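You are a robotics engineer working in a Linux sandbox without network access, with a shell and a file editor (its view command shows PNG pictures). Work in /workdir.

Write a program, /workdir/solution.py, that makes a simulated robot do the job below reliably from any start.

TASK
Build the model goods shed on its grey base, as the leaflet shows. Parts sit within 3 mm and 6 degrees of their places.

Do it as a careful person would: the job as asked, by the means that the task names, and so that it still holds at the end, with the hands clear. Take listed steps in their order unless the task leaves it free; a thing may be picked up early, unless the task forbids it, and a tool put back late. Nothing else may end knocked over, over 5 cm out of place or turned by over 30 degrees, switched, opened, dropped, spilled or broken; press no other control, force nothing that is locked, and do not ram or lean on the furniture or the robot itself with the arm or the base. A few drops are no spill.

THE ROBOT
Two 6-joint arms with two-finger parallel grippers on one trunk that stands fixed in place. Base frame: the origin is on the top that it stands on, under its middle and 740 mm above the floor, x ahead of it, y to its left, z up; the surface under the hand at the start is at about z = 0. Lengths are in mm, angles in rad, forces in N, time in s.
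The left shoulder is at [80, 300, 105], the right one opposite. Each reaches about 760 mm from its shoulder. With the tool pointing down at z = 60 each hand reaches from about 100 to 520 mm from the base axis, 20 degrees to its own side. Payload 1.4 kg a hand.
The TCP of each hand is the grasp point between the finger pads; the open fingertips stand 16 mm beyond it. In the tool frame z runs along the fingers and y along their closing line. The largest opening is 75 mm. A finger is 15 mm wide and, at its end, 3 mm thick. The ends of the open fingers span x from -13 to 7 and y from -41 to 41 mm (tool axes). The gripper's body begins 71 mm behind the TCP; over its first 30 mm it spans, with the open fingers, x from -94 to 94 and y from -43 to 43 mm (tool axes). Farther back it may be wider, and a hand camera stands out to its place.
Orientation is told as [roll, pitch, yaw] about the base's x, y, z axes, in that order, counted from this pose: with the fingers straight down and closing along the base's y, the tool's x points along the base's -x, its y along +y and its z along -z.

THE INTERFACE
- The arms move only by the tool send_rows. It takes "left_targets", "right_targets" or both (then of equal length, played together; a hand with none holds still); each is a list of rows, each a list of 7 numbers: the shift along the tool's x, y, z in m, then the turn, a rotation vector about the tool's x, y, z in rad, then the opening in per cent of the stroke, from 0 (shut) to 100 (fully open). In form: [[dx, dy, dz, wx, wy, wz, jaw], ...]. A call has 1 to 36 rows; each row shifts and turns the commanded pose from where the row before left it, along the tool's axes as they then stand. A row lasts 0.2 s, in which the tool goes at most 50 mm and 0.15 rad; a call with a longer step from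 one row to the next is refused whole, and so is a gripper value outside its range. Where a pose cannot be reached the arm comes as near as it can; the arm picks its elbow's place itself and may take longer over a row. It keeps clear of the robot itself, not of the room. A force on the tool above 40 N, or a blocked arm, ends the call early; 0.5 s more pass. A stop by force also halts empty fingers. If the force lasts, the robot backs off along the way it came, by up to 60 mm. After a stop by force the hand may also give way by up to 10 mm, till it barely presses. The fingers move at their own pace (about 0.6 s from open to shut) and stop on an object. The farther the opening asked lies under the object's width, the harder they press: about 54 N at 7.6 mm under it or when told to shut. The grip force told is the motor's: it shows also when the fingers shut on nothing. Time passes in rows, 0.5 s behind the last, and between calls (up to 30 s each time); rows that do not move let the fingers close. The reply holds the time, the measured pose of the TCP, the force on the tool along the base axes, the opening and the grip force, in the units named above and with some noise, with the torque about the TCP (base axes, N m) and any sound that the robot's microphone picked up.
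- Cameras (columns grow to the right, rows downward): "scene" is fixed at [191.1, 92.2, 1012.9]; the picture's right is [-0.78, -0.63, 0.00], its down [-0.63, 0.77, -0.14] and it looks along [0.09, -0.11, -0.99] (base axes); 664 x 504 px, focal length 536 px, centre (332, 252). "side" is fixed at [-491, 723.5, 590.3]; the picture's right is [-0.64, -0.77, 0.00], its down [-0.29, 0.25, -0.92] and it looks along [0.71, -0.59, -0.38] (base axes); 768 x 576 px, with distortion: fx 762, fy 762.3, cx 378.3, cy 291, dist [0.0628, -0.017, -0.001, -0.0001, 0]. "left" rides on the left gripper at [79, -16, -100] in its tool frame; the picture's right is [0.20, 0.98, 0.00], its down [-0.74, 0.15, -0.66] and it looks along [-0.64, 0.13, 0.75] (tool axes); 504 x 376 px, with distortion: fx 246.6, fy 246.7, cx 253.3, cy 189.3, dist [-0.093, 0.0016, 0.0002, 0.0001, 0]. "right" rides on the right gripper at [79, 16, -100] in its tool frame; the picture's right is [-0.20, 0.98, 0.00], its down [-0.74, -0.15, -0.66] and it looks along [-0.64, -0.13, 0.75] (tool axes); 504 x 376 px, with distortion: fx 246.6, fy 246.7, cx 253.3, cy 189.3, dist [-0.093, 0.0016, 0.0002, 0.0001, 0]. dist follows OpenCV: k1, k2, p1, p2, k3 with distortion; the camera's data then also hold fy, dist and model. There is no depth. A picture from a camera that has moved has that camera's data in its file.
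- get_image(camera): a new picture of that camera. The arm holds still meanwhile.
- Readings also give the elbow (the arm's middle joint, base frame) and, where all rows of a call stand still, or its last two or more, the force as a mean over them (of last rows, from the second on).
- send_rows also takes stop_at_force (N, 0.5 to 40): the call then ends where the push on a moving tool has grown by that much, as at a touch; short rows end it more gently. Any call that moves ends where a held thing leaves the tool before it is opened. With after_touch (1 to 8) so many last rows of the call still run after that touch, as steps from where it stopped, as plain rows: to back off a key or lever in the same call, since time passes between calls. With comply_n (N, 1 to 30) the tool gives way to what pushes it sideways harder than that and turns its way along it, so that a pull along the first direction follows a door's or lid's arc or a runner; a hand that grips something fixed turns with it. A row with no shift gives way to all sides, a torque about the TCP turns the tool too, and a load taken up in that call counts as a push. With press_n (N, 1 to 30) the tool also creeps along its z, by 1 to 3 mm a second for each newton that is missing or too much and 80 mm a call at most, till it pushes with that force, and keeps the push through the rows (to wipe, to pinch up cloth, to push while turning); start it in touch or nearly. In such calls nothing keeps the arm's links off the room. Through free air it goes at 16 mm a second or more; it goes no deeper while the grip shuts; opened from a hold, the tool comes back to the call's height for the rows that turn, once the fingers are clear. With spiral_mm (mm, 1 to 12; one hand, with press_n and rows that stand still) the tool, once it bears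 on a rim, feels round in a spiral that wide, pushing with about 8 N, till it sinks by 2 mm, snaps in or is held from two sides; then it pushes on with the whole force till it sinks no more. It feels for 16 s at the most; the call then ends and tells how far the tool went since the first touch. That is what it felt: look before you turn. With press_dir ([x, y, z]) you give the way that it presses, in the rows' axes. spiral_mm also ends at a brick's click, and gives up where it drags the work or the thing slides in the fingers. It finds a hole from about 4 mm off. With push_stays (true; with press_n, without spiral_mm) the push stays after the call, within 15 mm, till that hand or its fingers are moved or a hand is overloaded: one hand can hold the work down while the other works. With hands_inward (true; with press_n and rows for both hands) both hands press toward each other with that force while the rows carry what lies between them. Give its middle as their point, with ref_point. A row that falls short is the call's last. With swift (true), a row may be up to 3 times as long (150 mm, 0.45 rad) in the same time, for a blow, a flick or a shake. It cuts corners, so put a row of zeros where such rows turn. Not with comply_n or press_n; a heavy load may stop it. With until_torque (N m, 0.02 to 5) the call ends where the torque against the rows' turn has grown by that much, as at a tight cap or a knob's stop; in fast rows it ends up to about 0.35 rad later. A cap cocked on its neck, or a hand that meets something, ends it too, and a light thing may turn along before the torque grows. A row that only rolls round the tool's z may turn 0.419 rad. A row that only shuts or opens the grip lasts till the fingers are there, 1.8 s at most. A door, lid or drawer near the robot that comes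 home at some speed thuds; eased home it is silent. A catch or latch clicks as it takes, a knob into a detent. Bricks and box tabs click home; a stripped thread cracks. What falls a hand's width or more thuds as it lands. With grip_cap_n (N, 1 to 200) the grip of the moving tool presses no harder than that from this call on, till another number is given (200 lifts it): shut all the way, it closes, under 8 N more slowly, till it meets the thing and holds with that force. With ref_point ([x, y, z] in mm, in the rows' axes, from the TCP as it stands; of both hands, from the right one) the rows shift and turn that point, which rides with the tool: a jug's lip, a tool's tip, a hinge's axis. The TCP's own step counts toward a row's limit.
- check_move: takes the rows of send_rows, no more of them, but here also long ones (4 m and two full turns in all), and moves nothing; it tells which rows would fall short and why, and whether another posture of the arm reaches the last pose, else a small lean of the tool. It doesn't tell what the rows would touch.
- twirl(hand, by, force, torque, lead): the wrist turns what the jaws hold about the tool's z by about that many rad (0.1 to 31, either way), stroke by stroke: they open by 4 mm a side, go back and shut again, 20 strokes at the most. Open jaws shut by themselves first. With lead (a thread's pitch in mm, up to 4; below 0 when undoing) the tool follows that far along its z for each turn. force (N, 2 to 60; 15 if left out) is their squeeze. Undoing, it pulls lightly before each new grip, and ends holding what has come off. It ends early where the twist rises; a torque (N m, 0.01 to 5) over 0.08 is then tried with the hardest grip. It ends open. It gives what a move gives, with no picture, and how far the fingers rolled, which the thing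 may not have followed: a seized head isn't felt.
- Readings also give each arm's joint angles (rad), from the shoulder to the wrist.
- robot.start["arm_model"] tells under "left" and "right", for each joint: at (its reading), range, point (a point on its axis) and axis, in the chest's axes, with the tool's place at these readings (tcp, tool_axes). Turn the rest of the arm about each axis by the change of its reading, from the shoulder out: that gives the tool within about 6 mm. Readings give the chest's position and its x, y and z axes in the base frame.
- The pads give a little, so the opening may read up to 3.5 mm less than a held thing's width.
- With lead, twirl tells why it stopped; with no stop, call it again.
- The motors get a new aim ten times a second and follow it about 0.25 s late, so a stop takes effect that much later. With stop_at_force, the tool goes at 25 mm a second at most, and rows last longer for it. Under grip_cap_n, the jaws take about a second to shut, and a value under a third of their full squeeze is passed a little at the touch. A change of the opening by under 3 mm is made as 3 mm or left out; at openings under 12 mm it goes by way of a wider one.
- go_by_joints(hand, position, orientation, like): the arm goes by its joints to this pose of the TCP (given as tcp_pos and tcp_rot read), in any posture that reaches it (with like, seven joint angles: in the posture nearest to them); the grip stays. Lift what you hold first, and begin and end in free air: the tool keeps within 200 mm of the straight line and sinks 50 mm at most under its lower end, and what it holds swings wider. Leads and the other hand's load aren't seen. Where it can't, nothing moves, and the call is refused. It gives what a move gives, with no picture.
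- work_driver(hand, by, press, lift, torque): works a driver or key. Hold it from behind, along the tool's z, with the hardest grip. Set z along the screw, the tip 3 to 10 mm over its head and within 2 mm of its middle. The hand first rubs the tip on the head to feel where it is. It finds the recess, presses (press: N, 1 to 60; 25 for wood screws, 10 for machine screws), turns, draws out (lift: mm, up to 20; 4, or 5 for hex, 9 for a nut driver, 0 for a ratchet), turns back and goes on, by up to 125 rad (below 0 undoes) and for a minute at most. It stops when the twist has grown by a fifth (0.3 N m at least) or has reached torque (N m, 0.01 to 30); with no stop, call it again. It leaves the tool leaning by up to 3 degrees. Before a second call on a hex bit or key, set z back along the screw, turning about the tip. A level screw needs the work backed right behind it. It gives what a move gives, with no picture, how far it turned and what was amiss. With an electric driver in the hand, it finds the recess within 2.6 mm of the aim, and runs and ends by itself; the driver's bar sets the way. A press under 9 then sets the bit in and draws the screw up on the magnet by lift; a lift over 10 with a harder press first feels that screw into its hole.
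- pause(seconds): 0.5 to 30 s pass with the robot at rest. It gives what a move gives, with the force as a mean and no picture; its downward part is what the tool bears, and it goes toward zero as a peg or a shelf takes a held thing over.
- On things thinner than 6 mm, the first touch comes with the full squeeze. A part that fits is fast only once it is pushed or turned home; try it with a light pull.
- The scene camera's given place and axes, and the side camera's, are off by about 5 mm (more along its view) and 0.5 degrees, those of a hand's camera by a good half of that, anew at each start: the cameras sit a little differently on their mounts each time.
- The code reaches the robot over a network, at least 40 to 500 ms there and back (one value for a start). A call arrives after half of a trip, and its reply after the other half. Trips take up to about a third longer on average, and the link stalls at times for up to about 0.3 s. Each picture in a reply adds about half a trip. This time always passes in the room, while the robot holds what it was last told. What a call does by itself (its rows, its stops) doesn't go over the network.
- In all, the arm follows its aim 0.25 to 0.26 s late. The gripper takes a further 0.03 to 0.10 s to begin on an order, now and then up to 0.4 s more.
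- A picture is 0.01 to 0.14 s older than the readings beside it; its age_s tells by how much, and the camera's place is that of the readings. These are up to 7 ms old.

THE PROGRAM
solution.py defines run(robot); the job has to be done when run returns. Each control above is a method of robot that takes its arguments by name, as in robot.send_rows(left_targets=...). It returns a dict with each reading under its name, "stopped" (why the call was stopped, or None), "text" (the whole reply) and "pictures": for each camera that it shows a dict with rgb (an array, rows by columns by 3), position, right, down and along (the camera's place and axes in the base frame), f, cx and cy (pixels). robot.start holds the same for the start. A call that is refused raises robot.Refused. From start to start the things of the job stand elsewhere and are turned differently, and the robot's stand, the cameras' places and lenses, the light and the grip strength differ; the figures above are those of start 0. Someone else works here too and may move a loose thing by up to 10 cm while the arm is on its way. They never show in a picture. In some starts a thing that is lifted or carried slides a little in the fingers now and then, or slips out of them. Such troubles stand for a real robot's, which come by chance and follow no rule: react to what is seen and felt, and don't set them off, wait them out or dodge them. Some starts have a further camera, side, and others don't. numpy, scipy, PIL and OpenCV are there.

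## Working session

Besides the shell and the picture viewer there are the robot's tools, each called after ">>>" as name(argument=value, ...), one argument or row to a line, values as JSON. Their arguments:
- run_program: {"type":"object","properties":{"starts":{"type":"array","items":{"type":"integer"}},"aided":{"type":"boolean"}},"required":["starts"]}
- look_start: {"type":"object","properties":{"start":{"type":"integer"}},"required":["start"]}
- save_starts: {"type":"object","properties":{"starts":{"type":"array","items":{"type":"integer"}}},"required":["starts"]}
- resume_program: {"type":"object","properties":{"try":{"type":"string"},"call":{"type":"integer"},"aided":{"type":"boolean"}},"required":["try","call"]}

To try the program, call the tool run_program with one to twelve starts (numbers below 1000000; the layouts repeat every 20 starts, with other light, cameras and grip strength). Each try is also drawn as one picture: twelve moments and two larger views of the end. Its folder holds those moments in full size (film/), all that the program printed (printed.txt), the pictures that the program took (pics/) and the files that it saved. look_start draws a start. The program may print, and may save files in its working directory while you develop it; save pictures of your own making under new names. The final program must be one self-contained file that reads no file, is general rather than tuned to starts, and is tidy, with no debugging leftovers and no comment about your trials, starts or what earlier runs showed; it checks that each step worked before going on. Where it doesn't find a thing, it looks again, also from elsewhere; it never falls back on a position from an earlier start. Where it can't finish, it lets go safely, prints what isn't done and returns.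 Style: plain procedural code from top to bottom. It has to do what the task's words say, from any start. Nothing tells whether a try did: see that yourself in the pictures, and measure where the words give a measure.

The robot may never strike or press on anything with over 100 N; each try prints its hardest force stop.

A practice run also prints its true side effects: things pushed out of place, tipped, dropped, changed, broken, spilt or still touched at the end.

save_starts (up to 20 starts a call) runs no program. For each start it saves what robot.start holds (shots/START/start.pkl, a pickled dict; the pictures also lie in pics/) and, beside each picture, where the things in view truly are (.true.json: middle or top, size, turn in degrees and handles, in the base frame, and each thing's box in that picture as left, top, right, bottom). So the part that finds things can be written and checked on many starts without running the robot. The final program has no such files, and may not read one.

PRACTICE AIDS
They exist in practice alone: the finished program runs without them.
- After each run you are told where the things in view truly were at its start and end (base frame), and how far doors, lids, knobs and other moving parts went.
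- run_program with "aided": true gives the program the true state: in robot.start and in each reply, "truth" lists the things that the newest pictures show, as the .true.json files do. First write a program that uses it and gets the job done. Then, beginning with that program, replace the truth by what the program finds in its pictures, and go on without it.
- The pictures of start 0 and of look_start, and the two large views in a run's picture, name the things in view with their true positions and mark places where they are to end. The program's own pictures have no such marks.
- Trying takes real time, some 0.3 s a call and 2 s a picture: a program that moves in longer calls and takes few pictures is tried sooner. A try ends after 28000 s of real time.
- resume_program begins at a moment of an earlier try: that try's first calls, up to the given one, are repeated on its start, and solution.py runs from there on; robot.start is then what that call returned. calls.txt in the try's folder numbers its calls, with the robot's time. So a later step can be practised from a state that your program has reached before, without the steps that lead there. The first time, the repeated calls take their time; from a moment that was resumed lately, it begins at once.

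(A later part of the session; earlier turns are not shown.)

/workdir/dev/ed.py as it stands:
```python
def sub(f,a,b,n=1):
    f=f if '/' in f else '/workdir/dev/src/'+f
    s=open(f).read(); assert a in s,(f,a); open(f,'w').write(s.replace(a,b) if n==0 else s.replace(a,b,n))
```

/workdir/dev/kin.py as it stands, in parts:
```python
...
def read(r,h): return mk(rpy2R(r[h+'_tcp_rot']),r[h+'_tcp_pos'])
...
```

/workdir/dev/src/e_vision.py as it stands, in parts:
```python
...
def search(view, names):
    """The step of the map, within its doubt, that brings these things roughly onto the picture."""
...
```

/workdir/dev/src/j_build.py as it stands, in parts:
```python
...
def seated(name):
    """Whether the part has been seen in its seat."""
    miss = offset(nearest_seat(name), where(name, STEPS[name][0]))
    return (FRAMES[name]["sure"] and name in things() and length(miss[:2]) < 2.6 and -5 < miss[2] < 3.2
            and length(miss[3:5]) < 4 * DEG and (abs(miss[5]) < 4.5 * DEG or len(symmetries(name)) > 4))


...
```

```bash
cd /workdir/dev/src; cat j_build.py k_run.py; cat ../dv.py; cat ../ed.py ../sm.sh ../res.py ../main_drop.py
```

```text
# ---------------------------------------------------------------- taking and setting parts

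GRIP_FORCE = 50.0
CLOSING = spread(0.2, 3.0, 0.2, 3.0, 0.2, 3.0)
BUMPED = spread(0.5, 0.5, 0.02, 0.01, 0.01, 0.3)
PRESSED = spread(1.0, 1.0, 1.5, 0.4, 0.4, 0.2)
RELEASED = spread(0.7, 0.7, 1.0, 1.2, 1.2, 1.2)
# How far off a part may be along its x and y and still enter its seat, if it is not a wall.
PLAY = {"post": (0.5, 0.5), "beam": (3.0, 0.6), "roof": (3.0, 3.0), "chimney": (0.7, 0.7), "vent": (0.6, 0.5),
        "barrel": (0.6, 0.6), "pot": (0.9, 0.9)}


def holds(hand):
    return ARMS[hand]["held"] is not None


def rise(robot, hand, height):
    """Lifts the hand straight up by this much, or as far as the joints allow."""
    path = line(hand, where(hand), at(z=height) @ where(hand))
    return follow(robot, hand, path[np.cumprod(room_in_joints(hand, path) > -0.01).astype(bool)], free=False)


def relax(robot, hand):
    """Takes the push off the arm without moving it."""
    arm = ARMS[hand]
    arm["side"] = np.zeros(6)
    send_aims(robot, hand, [arm["read"] + arm["bias"]], 1)


def approach(robot, hand, name, grasp, height, within):
    """Brings the open hand to this height over its grasp, looking and correcting till it is about that near."""
    for patience in (1.0, 1.2, 1.7, 2.3, 3.0):
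        goal = at(z=height) @ where(name) @ grasp
        say("  approach", round(height), six(offset(where(hand), goal)), six(doubt(name, hand)))
        if length(goal[:3, 3] - where(hand)[:3, 3]) < within * patience:
            return True
        moved = go_straight(robot, hand, goal)
        if not (look(robot, hand, name if height else None) and moved) or where(hand)[2, 3] > goal[2, 3] + 12:
            break
    return False


def take(robot, hand, name, grasp, width):
    """Picks a part up. True if the fingers have closed on it."""
    arm, grip, lift = ARMS[hand], hand + " grip", headroom(name, where(name), grasp)
    arm.update(jaw=width + JAW_ROOM, width=width)
    if not (travel(robot, hand, joints_at(hand, at(z=lift) @ where(name) @ grasp)) and look(robot, hand, name)
            and approach(robot, hand, name, grasp, lift, 3.5)):
        return False
    lying, tight = lean_of(where(name)) > 45 * DEG, width + JAW_ROOM > STROKE
    near = (not tight or approach(robot, hand, name, grasp, 10, 1.2)) and approach(robot, hand, name, grasp, 0, 1.5)
    if near:
        if lying:
            go_straight(robot, hand, at(z=-2.5) @ where(name) @ grasp, free=False)
        relax(robot, hand)
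        set_jaws(robot, hand, 0, grip_cap_n=GRIP_FORCE)
        send_aims(robot, hand, [], 4)
    say("  opening", arm["opening"], width)
    if not (near and width - 4 < arm["opening"] < width + 2):
        set_jaws(robot, hand, width + JAW_ROOM)
        rise(robot, hand, lift)
        FRAMES[name]["sure"] = False
        return False
    if FRAMES[name]["parent"]:
        loosen(FRAMES[name]["parent"], BUMPED)
    put(grip, grasp, np.zeros((6, 6)), name)
    hang(grip, hand)
    put(name, inverse(grasp), np.zeros((6, 6)), grip)
    loosen(grip, CLOSING)
    settle(grip, np.eye(4), (30, 0.15, 30, 0.3, 30, 0.4), hand)
    say("  grip", six(offset(np.eye(4), FRAMES[grip]["T"])), six(doubt(grip, hand)))
    arm["held"] = name
    rise(robot, hand, max(30, 100 - where(name)[2, 3]))
    return True


def insert(robot, hand, name, support, seat, entry):
    """Brings the held part down into its seat; where it meets the rim, lifts it and aims where
    the seat is likeliest to be after all. True if it has gone in."""
    def tool_at(height, aside=(0, 0)):
        return at(z=height) @ pose_of((support, seat)) @ at(*aside) @ inverse(where(name, hand))

    def height():
        return where(name)[2, 3] - pose_of((support, seat))[2, 3]

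    def watch():
        seen = holds(hand) and look(robot, hand, support, may_hide=True)
        say("  seen", seen, six(offset(seat, where(name, support))), doubt(name, support)[:3], "grip", six(offset(np.eye(4), FRAMES[hand + " grip"]["T"])))
        return seen

    def lower(heights, aside):
        """Returns how high the part has stopped, by the readings or the picture, whichever says higher; None if unseen."""
        follow(robot, hand, joints_at(hand, np.array([tool_at(z, aside) for z in heights])), free=False)
        say("  lowered, by readings", six(offset(seat, where(name, support))), aside)
        felt = height()
        loosen(hand, PRESSED)
        if support:
            loosen(lineage(support)[-1], BUMPED)
        seen = watch()
        loosen(hand, PRESSED)
        return max(felt, height()) if seen else None

    entered, play = max(entry / 2, entry - 4.5), PLAY.get(kind_of(name), (0.6, 2.0))
    aims = np.array(list(itertools.product(np.linspace(-2, 2, 17), repeat=2)))
    hits = np.exp(-np.square((aims[:, None] - aims) / np.hypot(play, 0.5)).sum(2))
    chances = (1 + np.square(aims / 0.9).sum(1)) ** -2
    hovers = joints_at(hand, np.array([tool_at(entry + gap) for gap in (30, 20, 10)]))
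    if not (holds(hand) and travel(robot, hand, hovers[np.minimum(room_in_joints(hand, hovers), 0.02).argmax()]) and watch()):
        return False
    drift = np.zeros(2)
    for attempt in range(14):
        aim = aims[(hits @ chances).argmax()] - drift
        go_straight(robot, hand, tool_at(entry + 5, aim), step=6)
        stop = lower(np.linspace(entry + 4, max(entry - 9, -4), 6), aim) if watch() else None
        for _ in range(2):
            if stop is not None and 3 < stop < entered:
                stop = lower(np.linspace(height(), -4, int(abs(height()) / 6) + 2)[1:], aim)
        if stop is None or stop < entered:
            say("TAPS" if stop is not None else "NOTE unseen", name, attempt + 1)
            return stop is not None
        landed = offset(seat, where(name, support))[:2]
        drift = np.clip(drift + 0.4 * (landed - aim - drift), -2.5, 2.5)
        chances *= 1 - 0.8 * np.exp(-np.square((aims - landed) / play).sum(1))
        loosen(hand + " grip", 2 * CREEP)
        rise(robot, hand, entry + 12 - height())
    return False


def let_go(robot, hand, support):
    """Opens the fingers, leaves the part on this support, lifts the hand off it and looks at it.
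    A finger that lies under the part is drawn out first."""
    arm = ARMS[hand]
    name = arm["held"]
    relax(robot, hand)
    hang(name, support)
    loosen(name, RELEASED)
    arm["held"] = None
    set_jaws(robot, hand, arm["width"] + JAW_ROOM)
    if abs(where(hand)[2, 1]) > 0.5:
        go_straight(robot, hand, where(hand) @ at(z=-40), free=False)
    rise(robot, hand, headroom(name, where(name), where(hand, name)))
    look(robot, hand, name)


def set_aside(robot, hand):
    """Puts the held part down in a spare place."""
    name = ARMS[hand]["held"]
    for _ in range(3):
        place = spare_place(hand, name)
        say("NOTE aside", name, place[0], place[1][:3, 3])
        if insert(robot, hand, name, *place) or not holds(hand):
            break
    if holds(hand):
        let_go(robot, hand, place[0])


def move_part(robot, name, goal):
    """Makes one move of a part toward its goal. One that does not go in is put down for a new grasp."""
    move = plan_move(name, goal)
    if not (move and take(robot, move[0], name, *move[1:3])):
        return
    hand, place = move[0], move[3]
    if insert(robot, hand, name, *place):
        let_go(robot, hand, place[0])
    elif holds(hand):
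        rise(robot, hand, max(place[2] + 10 + pose_of(place)[2, 3] - where(name)[2, 3], 5))
        set_aside(robot, hand)


# ---------------------------------------------------------------- the job

# The leaflet's steps: each part with what it sits on, its seat there, and how far above the seat it enters.
STEPS = {
    **{f"post {number}": ("base", at(x, y, 4), 14) for number, (x, y) in enumerate(SOCKETS, 1)},
    "partition": ("base", at(-10, 0, DECK, np.pi / 2), 60.5),
    "gable 1": ("base", at(-78, 0, DECK, np.pi / 2), 60.5),
    "gable 2": ("base", at(58, 0, DECK, np.pi / 2), 60.5),
    "plain": ("base", at(-44, 40, DECK), 60.5),
    "window 1": ("base", at(24, 40, DECK), 60.5),
    "door": ("base", at(-44, -40, DECK), 60.5),
    "window 2": ("base", at(24, -40, DECK), 60.5),
    "beam": ("base", at(-10, 0, 98), 12),
    "roof": ("base", at(-10, 0, 75), 12),
    "chimney": ("roof", at(50, 0, 43.2), 9),
    "vent": ("roof", at(-47, 0, 43.2), 9),
    "barrel": ("base", at(85, -36, 12.2), 5.8),
    "pot": ("chimney", at(0, 0, 36), 5.7),
}


def nearest_seat(name):
    support, seat, _ = STEPS[name]
    return min(seat @ symmetries(name), key=lambda T: length(offset(T, where(name, support))[3:]))


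def seated(name):
    """Whether the part has been seen in its seat."""
    miss = offset(nearest_seat(name), where(name, STEPS[name][0]))
    return (FRAMES[name]["sure"] and name in things() and length(miss[:2]) < 2.6 and -5 < miss[2] < 3.2
            and length(miss[3:5]) < 4 * DEG and (abs(miss[5]) < 4.5 * DEG or len(symmetries(name)) > 4))


def build_step(robot, name):
    """Sets one part, in several moves if need be. True if it has been seen in its seat."""
    support = STEPS[name][0]
    for _ in range(12):
        if not all(FRAMES[thing]["sure"] or locate(robot, thing) for thing in ("base", name)):
            break
        if not seated(name):
            move_part(robot, name, STEPS[name])
        say("  seated?", name, FRAMES[name]["sure"], six(offset(nearest_seat(name), where(name, support))), six(doubt(name, support)))
        if seated(name):
            hang(name, support)
            settle(name, nearest_seat(name), (0.5, 0.5, 0.4, 0.4, 0.4, 1.5 if len(symmetries(name)) < 5 else 30), support)
            return True
    return False


def build(robot, done):
    """Works through the leaflet, noting the steps that are done. After each step, it goes back to
    any earlier part that no longer shows in its seat."""
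    for name in STEPS:
        checkpoint(robot, name, done)
        if not (name in done or build_step(robot, name)):
            return
        done.add(name)
        for earlier in STEPS:
            if earlier in done and not seated(earlier):
                say("NOTE recheck", earlier, FRAMES[earlier]["sure"], six(offset(nearest_seat(earlier), where(earlier, STEPS[earlier][0]))))
            if earlier in done and not seated(earlier) and not build_step(robot, earlier):
                done.remove(earlier)


def run(robot):
    done = set()
    try:
        if survey(robot):
            for name in ("post rack", "wall rack", *LOOSE):
                locate(robot, name)
            build(robot, done)
    except robot.Refused as refusal:
        print("The robot refused a move:", refusal)
    for hand in HANDS:
        if holds(hand):
            set_aside(robot, hand)
        park(robot, hand)
    missing = [name for name in STEPS if name not in done]
    print("Not done: " + ", ".join(missing) if missing else "The shed is built.")
"""dev harness: the core plus logging, aided map, overlays"""
import glob,pickle,json,sys,time,os
sys.path.insert(0,'/workdir/dev')
for _f in sorted(glob.glob('/workdir/dev/src/[a-z]_*.py')): exec(compile(open(_f).read(),_f,'exec'))
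from camu import sheet,start
np.set_printoptions(precision=2,suppress=True,linewidth=200)
KIND={'goods shed base':'base','grooved timber post':'post','door panel':'door','window panel':'window','plain brick panel':'plain','plastered partition':'partition','brick gable':'gable','ridge beam':'beam','slate roof':'roof'}
def truth_of(s): return json.load(open(f'/workdir/shots/{s%20}/pics/000_scene.true.json'))['things']
def aided_map(truth,leaf=((470,257),(507,-143))):
    x,y=truth[1]['centre'][0]+25,truth[1]['centre'][1]-48
    put('mat',at(x+98,y+225),spread(3,3,.1,.01,.01,.1),form=FORMS['mat'])
    put('post rack',at(x,y),spread(.5,.5,.1,.02,.02,.2),form=FORMS['post rack']);put('wall rack',at(x+45,y+450),spread(2,2,.1,.02,.02,.2),form=FORMS['wall rack'])
    n={}
    for t in truth:
        k=KIND[t['name']];n[k]=n.get(k,0)+1;name=f'{k} {n[k]}' if k in('post','window','gable') else k
        put(name,at(*t['centre'][:2],t['foot_top_z'][0],t['yaw']*DEG),spread(.7,.7,.1,.05,.05,.6) if k in('base','roof','beam') else spread(.6,.6,.1,.2,.2,.6),form=FORMS[k])
    A,B=np.array(leaf,float);u=unit(B-A);m=np.array([-u[1],u[0]])
    FIXTURES['leaflet']=[solid([(*(p+m*d),z) for p in(A-5*u,B+5*u) for d,z in((0,0),(150,262),(250,0))],'lead')['planes']]
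LOG=[];_picture=picture;_fit=fit;T0=time.time()
def picture(robot,hand):
    dump();v=_picture(robot,hand);LOG.append(dict(view={**v,'rgb':v['rgb'].astype(np.uint8),'slopes':{}},hand=hand,arms={h:dict(a) for h,a in ARMS.items()},before=small(remember()),fits=[]));v['n']=len(LOG)-1;return v
def small(m): return m[0].astype(np.float32)[:6*len(m[1]),:6*len(m[1])].copy(),{n:{k:v for k,v in f.items() if k not in('form','gain')} for n,f in m[1].items()}
def fit(view,names):
    t=time.time();r=_fit(view,names)
    if 'n' in view and LOG[view['n']]: LOG[view['n']]['fits'].append((names,r,small(remember())[1]))
    say('  fit',view.get('n'),{k:(int(c),round(float(s),2)) for k,(c,s) in r.items() if c},f'{time.time()-t:.1f}s');return r
OUT=[]
def say(*a):
    OUT.append(' '.join(str(x) for x in a))
    if os.path.basename(os.getcwd())=='dev': print(OUT[-1])
    else: open('say.txt','a').write(f'[{time.time()-T0:.0f}] '+OUT[-1]+'\n')
def dump():
    os.makedirs('L',exist_ok=True)
    for i,l in enumerate(LOG):
        if l is not None: pickle.dump(l,open(f'L/{i:03d}.pkl','wb'))
        if i<len(LOG)-1: LOG[i]=None
class Lazy:
    def __init__(s,d): s.f=sorted(glob.glob(d+'/L/*.pkl'))
    def __len__(s): return len(s.f)
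    def __getitem__(s,i): return pickle.load(open(s.f[i],'rb'))
def rundir(n,s=''): return sorted(glob.glob(f'/workdir/runs/{n:03d}_*{s}'))[0]
def runlog(n,s=''): return Lazy(rundir(n,s))
def form_of(n): return FINGERS[int(n.split()[-1])] if 'finger' in n else FORMS.get(kind_of(n))
def load(l,k=None):
    """sets the map to before a logged picture (k None) or after its k-th fit"""
    cov,fr=l['before'];fr=fr if k is None or not l['fits'] else l['fits'][k][2]
    FRAMES.clear();COV[:]=0;COV[:len(cov),:len(cov)]=cov;ARMS.clear();ARMS.update({h:dict(a) for h,a in l['arms'].items()})
    for n,f in fr.items(): FRAMES[n]={**f,'form':form_of(n),'gain':np.eye(len(COV))[f['rows']]}
    for h in HANDS: place_arm(h)
    return {**l['view'],'rgb':l['view']['rgb'].astype(np.float32),'slopes':{}}
def overlay(view,names,s=2,crop=None,gam=0.7):
    im=(255*(view['rgb']/255)**gam).astype(np.uint8);im=cv2.resize(im,None,fx=s,fy=s,interpolation=cv2.INTER_CUBIC)
    e=expected_edges(view,names) if names else {'index':[]}
    if len(e['index']):
        px,_=edge_pixels(view,e);m,w=measure(view,e,px,2.5)
        for p,a,b in zip(px,m,w): cv2.circle(im,tuple(int(round(v*16)) for v in (p+.5)*s-.5),14,(0,255,0) if abs(a)<1 and b>.3 else (255,255,0) if b>.3 else (255,0,255),-1,cv2.LINE_AA,4)
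    return im if crop is None else im[int(crop[2]*s):int(crop[3]*s),int(crop[0]*s):int(crop[1]*s)]
def show(n,idx,s=1.5,cols=3,crop=(52,452,0,260),names=None,k=-1,st='',out='a'):
    L=runlog(n,st) if isinstance(n,int) else n;ims=[]
    for i in idx:
        v=load(L[i],k);ims.append(overlay(v,[x for x in things() if 'finger' not in x or L[i]['hand'] in x] if names is None else names,s,crop))
    sheet(ims,cols,f'/workdir/v/{out}.png',1,list(idx))
def rect(view,T,ax,ra,rb,off,s=8,gam=0.6,grid=10):
    """view of the plane of thing pose T (camera axes) spanned by axes ax=(a,b); b is up"""
    a=np.arange(ra[0],ra[1],1/s);b=np.arange(rb[1],rb[0],-1/s);A,B=np.meshgrid(a,b);P=np.full((A.size,3),float(off));P[:,ax[0]]=A.ravel();P[:,ax[1]]=B.ravel()
    m=project(view,apply(T,P)).astype(np.float32).reshape(*A.shape,2)
    im=(255*(np.clip(cv2.remap(view['rgb'],m[...,0],m[...,1],cv2.INTER_CUBIC),0,255)/255.)**gam).astype(np.uint8)
    for x in range(-200,201,grid):
        for y in range(-200,201,grid): cv2.circle(im,(int((x-ra[0])*s),int((rb[1]-y)*s)),2 if x==0 or y==0 else 1,(0,255,255),-1)
    return im
def six(x): return np.r_[x[:3],x[3:]/DEG].round(2)
def begin(robot,layout):
    enter_arms(robot.start);enter_fixtures(robot.start['pictures']['scene']['position']);aided_map(truth_of(layout))
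    for h in HANDS:
        confirm(make_view(h+' camera',robot.start['pictures'][h]),[f'{h} finger -1',f'{h} finger 1'],0.3);set_aim(robot,h)
        say(h,'mount',six(offset(ARMS[h]['mount'],FRAMES[h+' camera']['T'])))
def report(layout):
    tr={KIND[t['name']]:t for t in truth_of(layout)};P=np.array(truth_of(layout)[1]['centre'][:2])+(25,-48)
    d=where('post rack')[:2,3]-P
    say('rack off',d.round(1),round(yaw_of(where('post rack'))/DEG,1),'wall',(where('wall rack','post rack')[:2,3]).round(1),'mat',where('mat','post rack')[:2,3].round(1),'leaflet',(where('leaflet')[:2,3]-where('mat')[:2,3]).round())
    W=at(*P)@inverse(where('post rack'))
    for n in('base','roof','beam'):
        T=W@where(n);say(' ',n,FRAMES[n]['sure'],(T[:2,3]-tr[n]['centre'][:2]).round(1),round(T[2,3],1),round((yaw_of(T)/DEG-tr[n]['yaw']+180)%360-180,1))
    say(' ',*[f"{n} {FRAMES[n]['sure']} {(W@where(n))[:3,3].round()} {yaw_of(where(n))/DEG:.0f}" for n in('chimney','barrel','vent','pot')])
def layout_here(): return int(os.getcwd().split('start')[-1])%20
def wrap(name,show=lambda r:r):
    f=globals()[name]
    def g(*a,**k):
        t=time.time();r=f(*a,**k);say(name,*[x for x in a if isinstance(x,str)],'->',show(r),f'{time.time()-t:.1f}s');return r
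    globals()[name]=g
wrap('seek');wrap('spot');wrap('inspect');wrap('locate');wrap('pass_through');wrap('route',lambda r:r is not None);wrap('viewpoint',lambda r:r and r[0])
def checkpoint(robot,name,done=()):
    """state for resume_program: the number of the last call is in calls.txt at this clock"""
    if name in done: return
    tag=list(STEPS).index(name) if name in STEPS else name
    r=robot.pause(seconds=0.5);say('CHECKPOINT',tag,'clock',r['clock'])
    [v.update(slopes={}) for v in FIRST_VIEWS.values()];pickle.dump((remember()[0],{n:{k:v for k,v in f.items() if k not in('form',)} for n,f in FRAMES.items()},ARMS,FIXTURES,FIRST_VIEWS if tag==0 else {},set(done)),open(f'ck_{tag}.pkl','wb'))
def restore(path):
    cov,fr,arms,fx,ln,done=pickle.load(open(path,'rb'));FIRST_VIEWS.update(pickle.load(open(os.path.dirname(path)+'/ck_0.pkl','rb'))[4]);FRAMES.clear();COV[:]=cov;ARMS.clear();ARMS.update(arms);FIXTURES.clear();FIXTURES.update(fx)
    for n,f in fr.items(): FRAMES[n]={**f,'form':form_of(n)}
    return done
wrap('take');wrap('insert');wrap('build_step');wrap('plan_move',lambda r:r is not None)
def closeups(L,items,name,z=10,r=32,s=6,cols=6,names=None,out='a'):
    """items: picture numbers or (number, fit index); a plain and an overlaid crop round a thing"""
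    ims=[];lab=[]
    for it in items:
        i,k=it if isinstance(it,tuple) else (it,-1)
        v=load(L[i],k);p=project(v,apply(where(name,v['camera']),[(0,0,z)]))[0].astype(int).clip(r,v['size']-r);c=(p[0]-r,p[0]+r,p[1]-r,p[1]+r)
        ims+=[overlay(v,[],s,c),overlay(v,names or [name],s,c)];lab+=[it]*2
    sheet(ims,cols,f'/workdir/v/{out}.png',1,lab)
def pics(n,st,t0,t1):
    import re
    return sorted({int(m[2]) for l in open(rundir(n,st)+'/say.txt') if (m:=re.match(r'\[(\d+)\]   fit (\d+)',l)) and t0<=int(m[1])<=t1})
def sub(f,a,b,n=1):
    f=f if '/' in f else '/workdir/dev/src/'+f
    s=open(f).read(); assert a in s,(f,a); open(f,'w').write(s.replace(a,b) if n==0 else s.replace(a,b,n))
#!/bin/bash
for d in /workdir/runs/$1*; do echo "== $d $(tail -1 $d/say.txt | cut -c1-8)"; grep -e TAPS $d/say.txt | sed 's/.*TAPS //; s/ \([0-9]*\)$/:\1/' | tr '\n' ',' ; echo; grep -e 'False' -e 'NOTE' $d/say.txt | cut -c1-130 | head -${2:-14}; tail -2 $d/printed.txt 2>/dev/null; done
"""python res.py RUN K [START]: sets solution.py to resume there and prints the call"""
import sys,glob,re
d=sorted(glob.glob(f'/workdir/runs/{int(sys.argv[1]):03d}_*'+(sys.argv[3] if len(sys.argv)>3 else '')))[0];k=sys.argv[2]
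clock=re.findall(rf'CHECKPOINT {k} clock ([\d.]+)',open(d+'/say.txt').read())[-1]
calls=[l.split() for l in open(d+'/calls.txt') if 'pause' in l];c=min(calls,key=lambda l:abs(float(l[1])-float(clock)))
s=open('/workdir/solution.py').read();open('/workdir/solution.py','w').write(re.sub(r'RESUME=.*',f"RESUME=('{d}/ck_{k}.pkl',{k})",s,count=1));print(d,c,clock)
import sys; sys.path.insert(0,'/workdir/dev')
from dv import *
import dv
RESUME=None
PLANS={0:['post 1','post 3','post 5'],1:['post 2','post 4','post 6'],2:['partition','gable 2','plain'],3:['gable 1','window 1','door'],4:['beam','chimney','roof'],5:['vent','barrel','pot'],6:['roof','beam'],7:['window 2'],8:['pot','chimney','barrel','vent']}
ARMED=[]
class Dropper:
    """opens the jaws once on the way"""
    def __init__(s,r): s.r=r;s.rng=np.random.default_rng(int(os.getcwd().split('start')[-1]))
    def __getattr__(s,k): return getattr(s.r,k)
    def send_rows(s,**k):
        for h in HANDS:
            rows=k.get(h+'_targets')
            if rows and ARMS[h]['held'] in ARMED and len(rows)>=12 and ARMS[h].setdefault('calls',0)>=0:
                ARMS[h]['calls']+=1
                if ARMS[h]['calls']>1 or abs(sum(r[5] for r in rows))>.1:
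                    ARMS[h]['calls']=0;ARMED.clear();j=int(s.rng.integers(2,len(rows)-7));rows=rows[:j+2];say('NOTE DROP TEST',ARMS[h]['held'],j)
                    for r in rows[j:]: r[6]=min(100,(ARMS[h]['width']+14)/.75)
                    r=s.r.send_rows(**{h+'_targets':rows+[[0]*6+[rows[-1][6]]]*2+[[0]*7]*5});r['stopped']='test';return r
        return s.r.send_rows(**k)
def run(robot):
  robot=Dropper(robot);drops=PLANS[int(os.getcwd().split('start')[-1])//1000%10]
  try:
    k0=0
    if RESUME: restore(RESUME[0]);k0=RESUME[1]
    else:
      survey(robot)
      for name in ("post rack","wall rack","base","roof","beam","chimney","barrel","vent","pot"): locate(robot,name)
    names=drops if drops[0] in LOOSE else list(STEPS)[:list(STEPS).index(drops[-1])+1]
    for k,name in list(enumerate(names))[k0:]:
        checkpoint(robot,k);ARMED[:]=[name] if name in drops else []
        if name in LOOSE:
            for pl in sorted(spare_places(name),key=lambda p:length(p[1][:2,3]-where('base')[:2,3])):
                m=plan_move(name,pl)
                if length(pl[1][:2,3]-where(name)[:2,3])>100 and m and length(m[3][1][:3,3]-pl[1][:3,3])<1: STEPS[name]=pl;break
        if not build_step(robot,name): say('NOTE FAILED',name)
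    fixed_view(robot,2.3)
  finally: dump()
```

```bash
cd /workdir/dev; cat > mk.py <<'E'
"""strips the dev lines from src and writes final.py"""
import glob,re
out=[]
for f in sorted(glob.glob('/workdir/dev/src/[a-z]_*.py')):
    for l in open(f).read().splitlines():
        if re.search(r'\bsay\(|\bcheckpoint\(|# dev$',l): continue
        out.append(l)
s='\n'.join(out)+'\n';compile(s,'final','exec');open('/workdir/dev/final.py','w').write(s);print(len(out),'lines')
E
PYTHONPATH=. python - <<'E'
from ed import sub
sub('j_build.py','''            if earlier in done and not seated(earlier):
                say("NOTE recheck"''','''            if earlier in done and not seated(earlier): say("NOTE recheck"''')
E
python mk.py; grep -n 'six(\|say' final.py; ls /workdir/runs | tail -20; df -h /workdir | tail -1; grep -h END /workdir/runs/028*/say.txt | cut -c1-90
```

```text
1865 lines
1716:        """Returns how high the part has stopped, by the readings or the picture, whichever says higher; None if unseen."""
025_start1009
025_start1012
026_start1026
026_start1029
027_start10001
027_start11002
027_start12003
027_start13004
027_start14007
027_start15009
028_start2000
028_start2001
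028_start2002
028_start2003
028_start2004
028_start2005
028_start2006
028_start2007
028_start2008
028_start2009
/dev/vda        252G  7.0G   75G   9% /
[1942] END chimney [-0.14 -0.    0.36 -0.06 -0.06  0.05]
[1942] END vent [0.08 0.31 0.28 0.07 0.12 0.1 ]
[1942] END barrel [ 0.12  0.13  0.16 -0.24  0.07  0.12]
[1942] END pot [-0.04  0.01 -0.09  0.07  0.02  0.32]
[1430] END chimney [ 0.87  0.56  0.27 -0.03  0.02 -0.48]
[1430] END vent [ 0.45 -0.02  0.24  0.28 -0.06 -0.78]
[1430] END barrel [-0.8   0.34 -0.56 -0.04  0.23 -0.41]
[1430] END pot [-0.41 -0.16 -0.26 -0.02 -0.08 -0.15]
[2601] END chimney [-0.43  0.27  0.31 -0.    0.1   0.22]
[2601] END vent [-0.28 -0.25  0.29  0.36  0.41  0.05]
[2601] END barrel [ 0.02  0.45 -0.14 -0.28  0.39  0.26]
[2601] END pot [ 0.28  0.05 -0.23 -0.05  0.07  0.12]
[1870] END chimney [ 0.14 -0.26  0.33 -0.02  0.05  0.1 ]
[1870] END vent [-0.54 -0.1   0.19  0.06 -0.11 -0.7 ]
[1870] END barrel [ 0.78 -0.14  0.03  0.56  0.56 -0.32]
[1870] END pot [-0.18 -0.4  -0.1   0.05 -0.12 -0.3 ]
[1748] END chimney [ 0.12 -0.22  0.29 -0.02  0.06 -0.01]
[1748] END vent [ 0.33  0.37  0.12 -0.09  0.06  0.21]
[1748] END barrel [ 0.22 -0.66 -0.26  0.17  0.15 -0.08]
[1748] END pot [-0.3  -0.19 -0.01 -0.14 -0.1   0.21]
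[1336] END chimney [ -1.95 179.4  -42.84   0.03  -0.02 -34.41]
[1336] END vent [-79.6  -87.84 -43.09   0.04  -0.    20.85]
[1336] END barrel [ 250.55 -335.09  -11.85   -0.03    0.      0.23]
[1336] END pot [-148.05 -200.31  -35.68   -0.01    0.02   -4.89]
[2140] END chimney [-201.84  180.43  -42.57    0.02    0.01   37.66]
[2140] END vent [-142.51 -305.56  -42.53   -0.04    0.05   13.58]
[2140] END barrel [-102.82  127.76  -12.41    0.06   -0.15    4.45]
[2140] END pot [163.05 -69.65 -36.24   0.     0.02   9.78]
[1853] END chimney [ 0.48 -0.09  0.29  0.13 -0.1   0.14]
[1853] END vent [-0.44  0.04  0.06  0.1   0.05  0.24]
[1853] END barrel [ 0.15 -0.22  0.02  0.05  0.04 -0.07]
[1853] END pot [-0.27 -0.28 -0.15 -0.01 -0.09 -0.16]
[2029] END chimney [ 0.17  0.17  0.24 -0.29 -0.12 -0.53]
[2029] END vent [ 0.52 -0.06  0.25  0.01 -0.08 -0.51]
[2029] END barrel [ 0.04  0.38 -0.18 -0.1  -0.06 -0.42]
[2029] END pot [ 0.01  0.08  0.11  0.01  0.04 -0.62]
[1696] END chimney [-0.07  0.16  0.21  0.2  -0.33  0.27]
[1696] END vent [-0.26  0.33  0.09 -0.06 -0.07 -0.05]
[1696] END barrel [ 0.35  0.04  0.14 -0.1   0.58 -0.2 ]
[1696] END pot [ 0.3   0.21  0.2   0.   -0.04 -0.23]
```

```bash
ls /workdir/runs/028_start2001 /workdir/runs/028_start2001/film; ls /workdir/v | head -50; cat /workdir/runs/028_start2001/printed.txt | tail; ls /workdir/runs/028_start2001/pics | wc -l; tail -3 /workdir/runs/028_start2001/calls.txt
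```

```text
/workdir/runs/028_start2001:
L
calls.txt
ck_0.pkl
ck_1.pkl
ck_10.pkl
ck_11.pkl
ck_12.pkl
ck_13.pkl
ck_14.pkl
ck_15.pkl
ck_16.pkl
ck_17.pkl
ck_18.pkl
ck_2.pkl
ck_3.pkl
ck_4.pkl
ck_5.pkl
ck_6.pkl
ck_7.pkl
ck_8.pkl
ck_9.pkl
film
film.png
pics
printed.txt
say.txt
solution.py

/workdir/runs/028_start2001/film:
00_0s.png
01_64s.png
02_92s.png
03_140s.png
04_198s.png
05_274s.png
06_347s.png
07_485s.png
08_674s.png
09_884s.png
10_986s.png
11_1038s.png
a.png
b.png
c.png
leaf0.png
sc0.png
sc1.png
sc2.png
sc3.png
The shed is built.
362
513 1036.8 s send_rows
514 1037.8 s send_rows
515 1037.9 s get_image
```

View /workdir/runs/028_start2001/film.png

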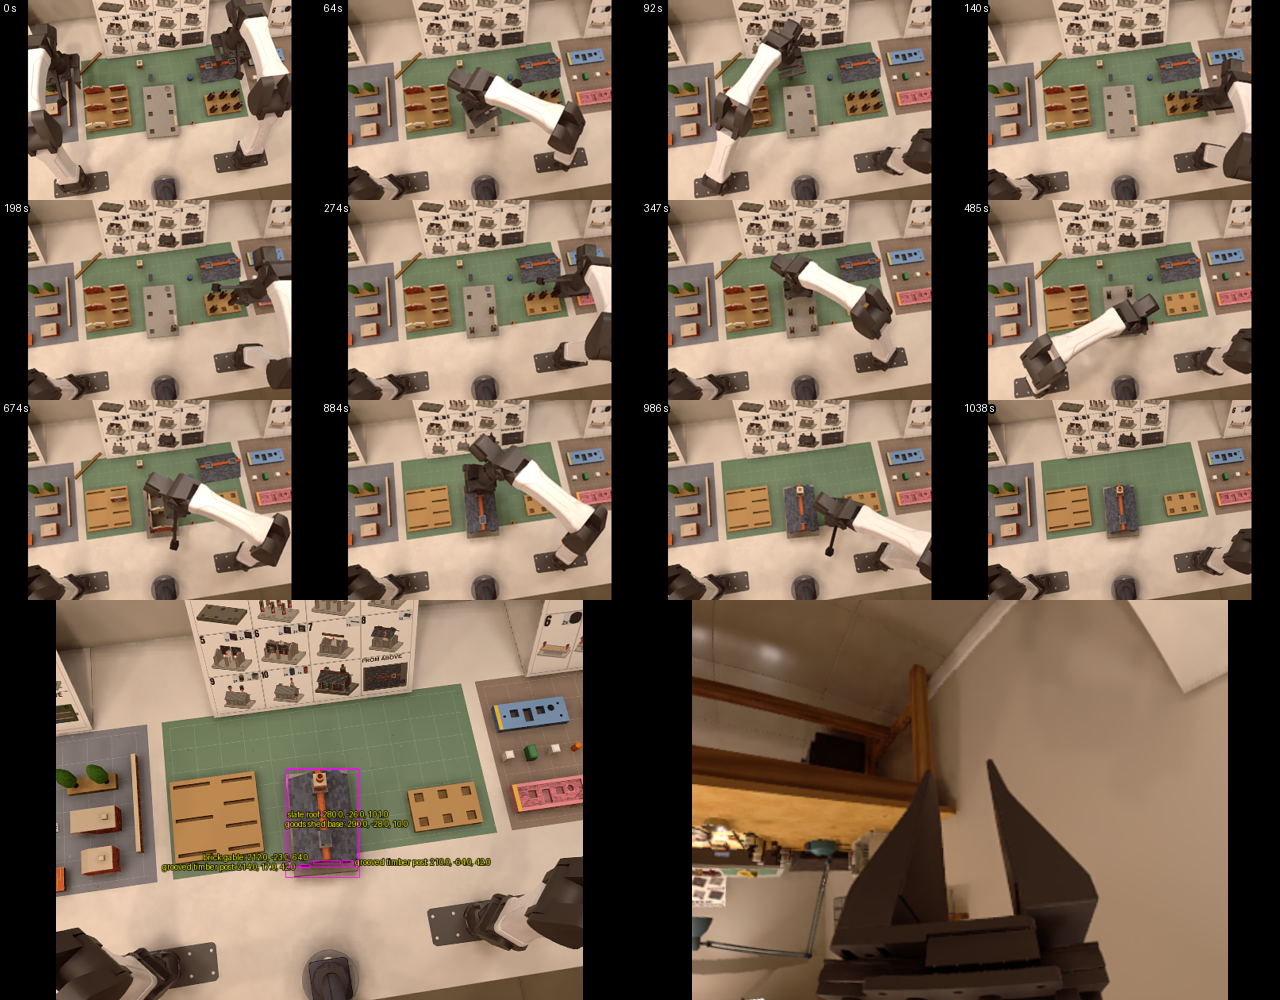

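View /workdir/v/leaf0.png

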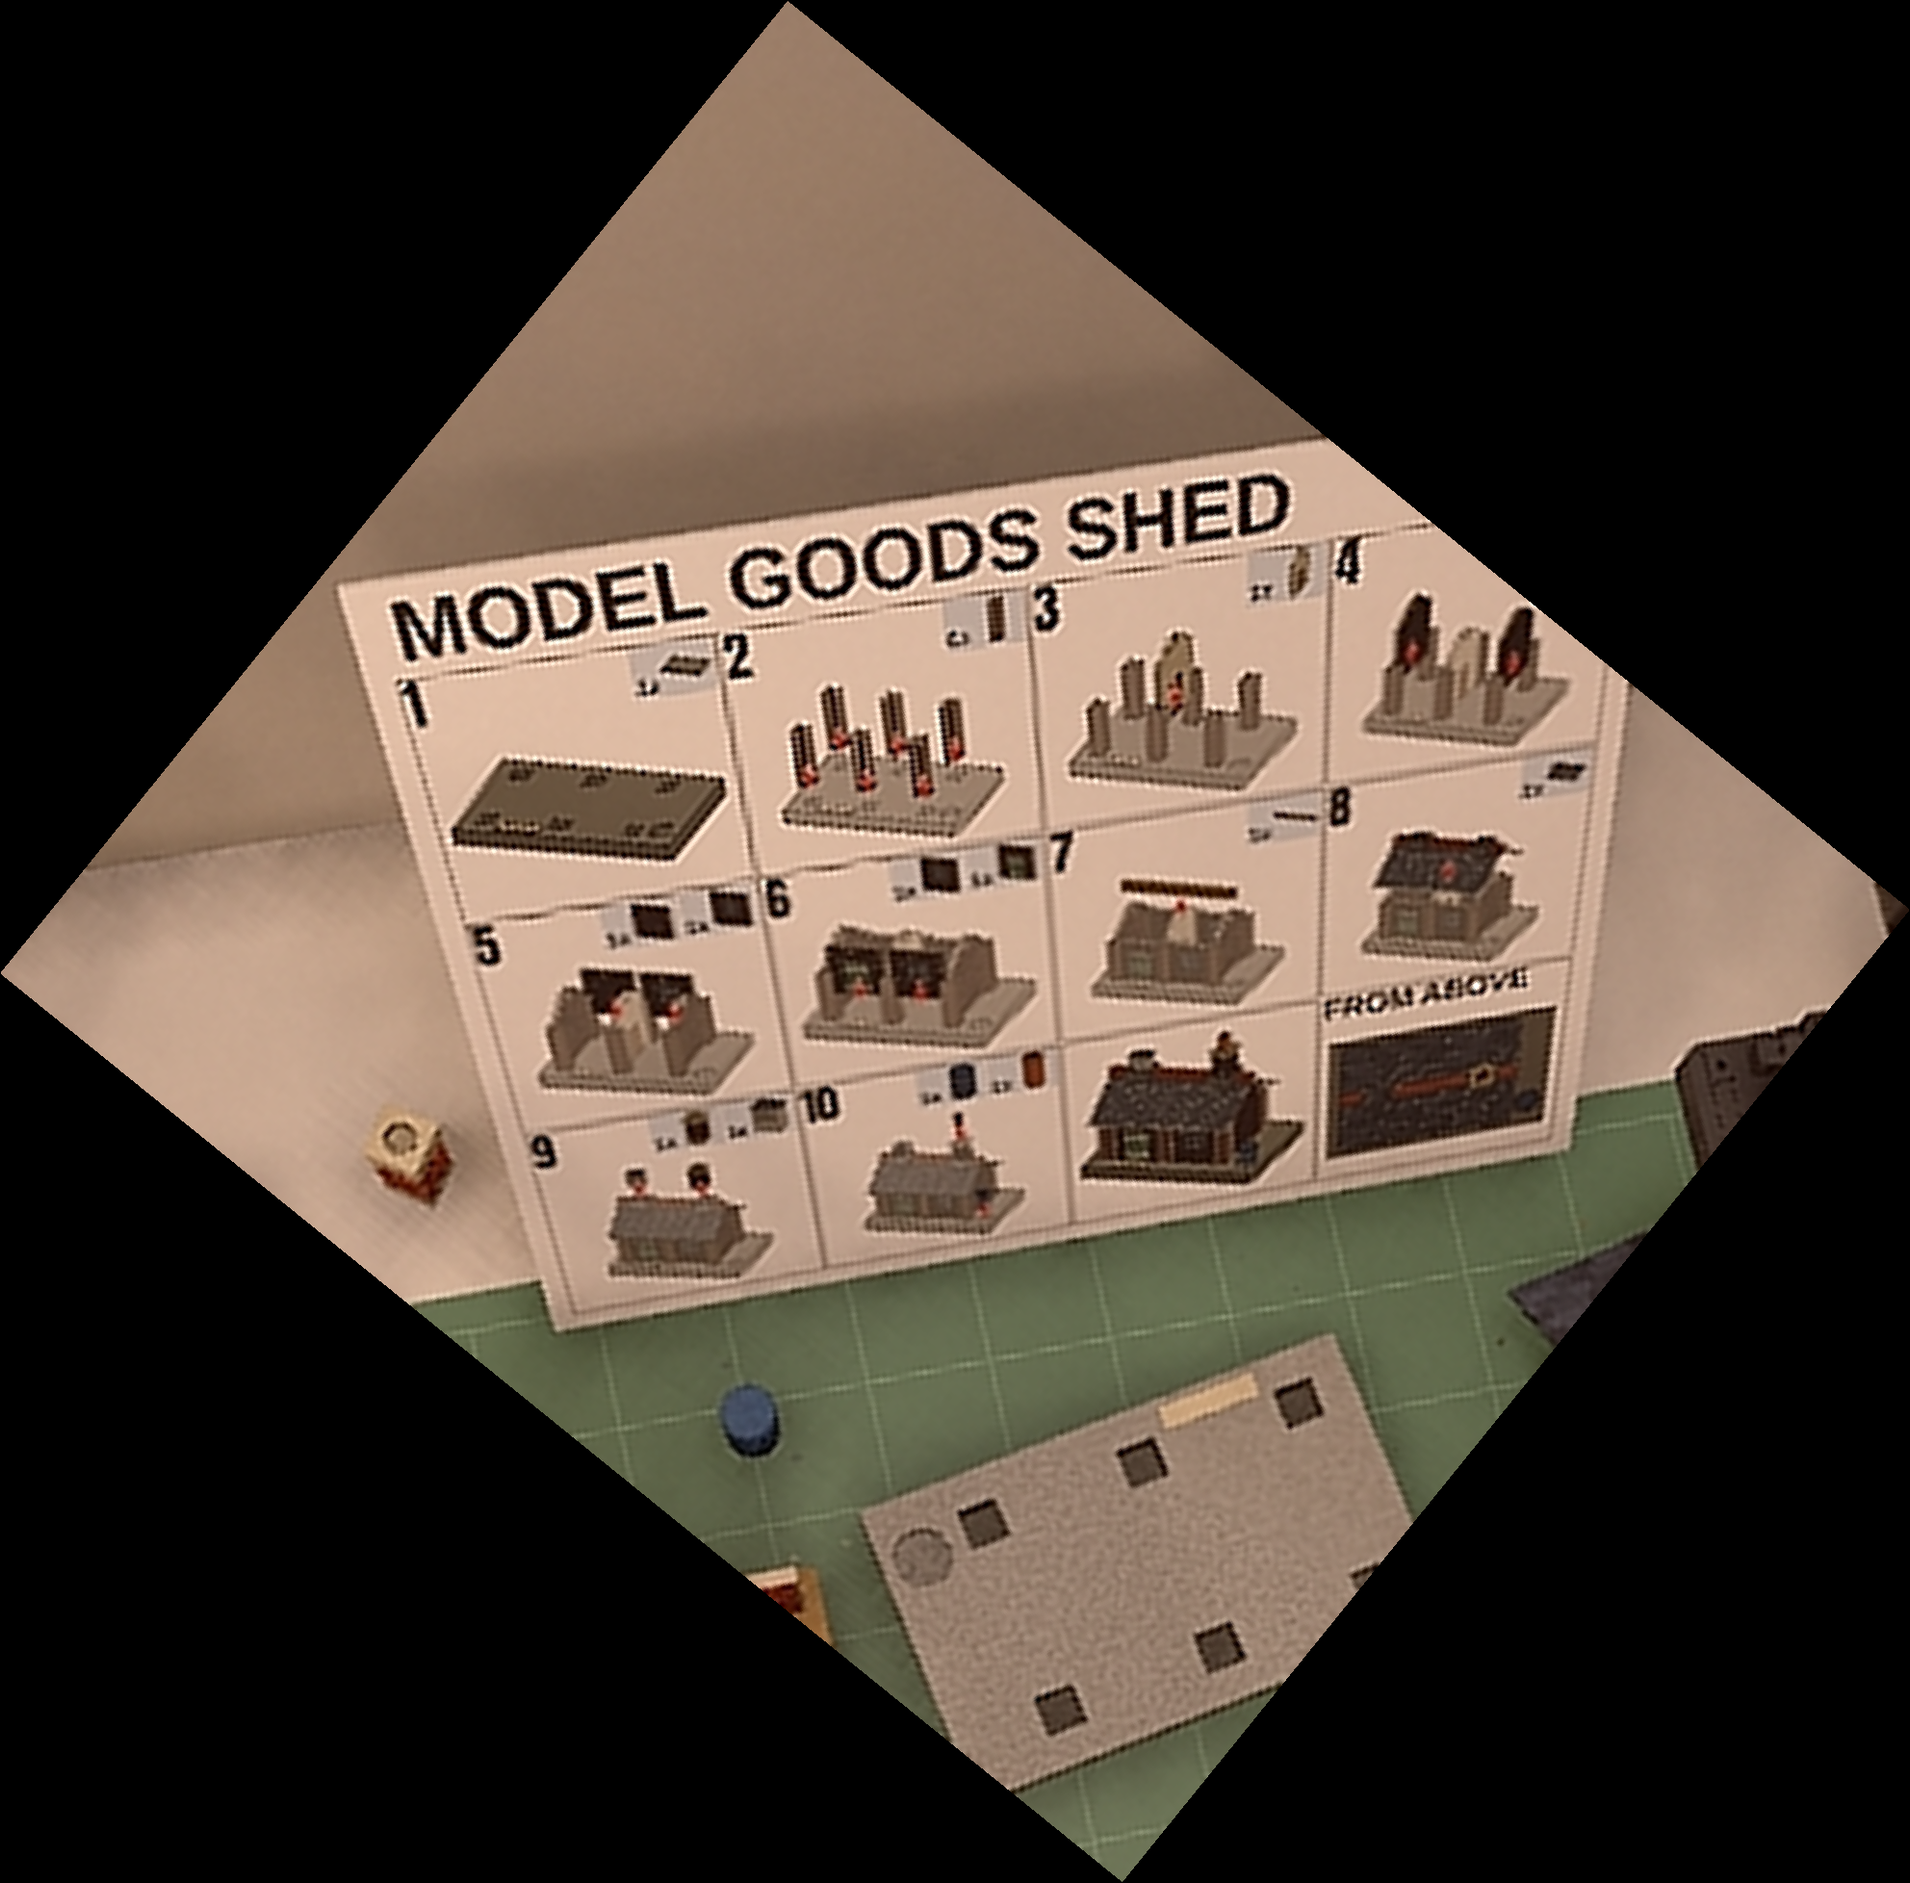

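```bash
cd /workdir/runs; grep -h TAPS 028*/say.txt | python -c "
import sys,collections
d=collections.defaultdict(list)
for l in sys.stdin:
    w=l.split('TAPS ')[1].split(); d[w[0]].append(int(w[-1]))
for k,v in d.items(): print(k,sorted(v))"
grep -h 'STEP' 028*/say.txt | python -c "
import sys,collections,re
d=collections.defaultdict(list)
for l in sys.stdin:
    m=re.search(r'STEP (\w+)( \d)? (left|right) ([\d.]+) tilt (-?\d+) \[(.*?)\] ([\d.]+) ([\d.]+) (\w+)',l); d[m[1]].append(f'{m[4]}/{m[5]}'+('*' if m[9] not in('base','roof','chimney') else '')+('e' if float(m[7])>50 else ''))
for k,v in d.items(): print(k,' '.join(sorted(v)[:26]),len(v),sum('*' in x for x in v))"
```

```text
post [1, 1, 1, 1, 1, 1, 1, 1, 1, 1, 1, 1, 1, 1, 1, 1, 1, 1, 1, 1, 1, 1, 1, 1, 1, 1, 1, 1, 1, 1, 1, 1, 1, 1, 1, 1, 1, 1, 1, 2, 2, 2, 2, 2, 2, 2, 2, 2, 2, 2, 2, 2, 2, 2, 3, 3, 3, 3, 3, 4]
partition [1, 1, 1, 1, 1, 1, 2, 2, 2, 2]
gable [1, 1, 1, 1, 1, 1, 1, 1, 1, 1, 1, 1, 1, 2, 2, 2, 2, 2, 2, 3, 6]
plain [1, 1, 1, 1, 1, 1, 1, 2, 2, 3]
window [1, 1, 1, 1, 1, 1, 1, 1, 1, 1, 1, 1, 1, 1, 1, 1, 2, 3, 4, 6]
door [1, 1, 1, 1, 1, 1, 1, 1, 2]
beam [1, 1, 1, 1, 1, 1, 1, 2, 4]
roof [1, 1, 1, 1, 1, 1, 1, 1]
chimney [1, 1, 1, 1, 1, 2, 2, 3]
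vent [1, 1, 1, 1, 1, 1, 3, 3]
barrel [1, 1, 1, 1, 1, 2, 2, 2, 2, 6]
pot [1, 1, 1, 1, 1, 2, 2, 7]
post 0.88/20 0.93/10 0.97/10 0.97/10 0.97/10 0.97/10 0.97/10 0.97/10 0.97/10 0.98/0 0.99/0 0.99/0 0.99/0 0.99/0 0.99/0 0.99/0 0.99/0 0.99/0 0.99/0 0.99/0 0.99/0 0.99/0 0.99/0 0.99/0 0.99/0 0.99/0 60 0
partition 0.65/40 0.65/40 0.65/40 0.65/40 0.65/40 0.65/40 0.65/40 0.65/40 0.65/40 0.65/40 0.65/40 0.65/40 0.69/-20 0.91/20 0.91/20 0.92/20 0.92/20 0.92/20 0.94/10 0.99/10 0.99/10 21 0
gable 0.46/50 0.46/50 0.46/50 0.47/50 0.47/50 0.47/50 0.47/50 0.47/50 0.47/50 0.47/50 0.47/50 0.47/50 0.47/50 0.47/50 0.47/50 0.47/50 0.47/50 0.48/50 0.48/50 0.53/-20 0.62/20 0.63/20 0.65/40 0.73/20 0.92/20 0.92/20 37 0
plain 0.56/30 0.56/31 0.59/30 0.59/30 0.63/20 0.64/20 0.65/10 0.66/20 0.66/20 0.67/20 10 0
window 0.59/30 0.61/19 0.61/19 0.61/20 0.61/20 0.62/20 0.63/20 0.63/20 0.63/20 0.63/20 0.63/20 0.64/20 0.64/20 0.65/20 0.65/20 0.65/20 0.65/20 0.65/20 0.65/20 0.65/20 0.66/20 0.66/20 0.66/20 0.66/20 0.66/20 0.66/20 35 0
door 0.19/30 0.56/10 0.6/10 0.61/10 0.61/10 0.63/10 0.64/10 0.66/10 0.66/10 9 0
beam 0.0/40 0.01/0 0.4/-20 0.47/20 0.47/20 0.5/10 0.51/10 0.51/10 0.51/10 0.51/10 0.67/9 11 0
roof 0.56/-20 0.6/10 0.74/10 0.75/10 0.75/10 0.75/10 0.75/10 0.75/10 0.75/10 9 0
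chimney 0.33/50 0.45/-30 0.71/30 0.71/30 0.71/30 0.71/30 0.8/20 0.81/20 0.81/20 9 0
vent 0.13/40 0.49/30 0.54/20 0.54/20 0.57/20 0.59/20 0.59/20 0.64/10 0.64/10 9 0
barrel 0.12/-19 0.12/-19 0.12/-20 0.13/-20 0.15/-19 0.15/0* 0.28/-42 0.32/-41 0.34/-40 0.34/0 0.34/50 0.35/-40 0.36/50 0.37/-30 0.42/-30 0.42/0 16 1
pot 0.38/30 0.38/30 0.38/30 0.45/20 0.45/20 0.45/20 0.45/20 0.45/20 0.45/20 0.45/20 0.45/20 0.45/20 0.45/20 0.45/20 0.45/20 0.45/20 0.45/20 17 0
```

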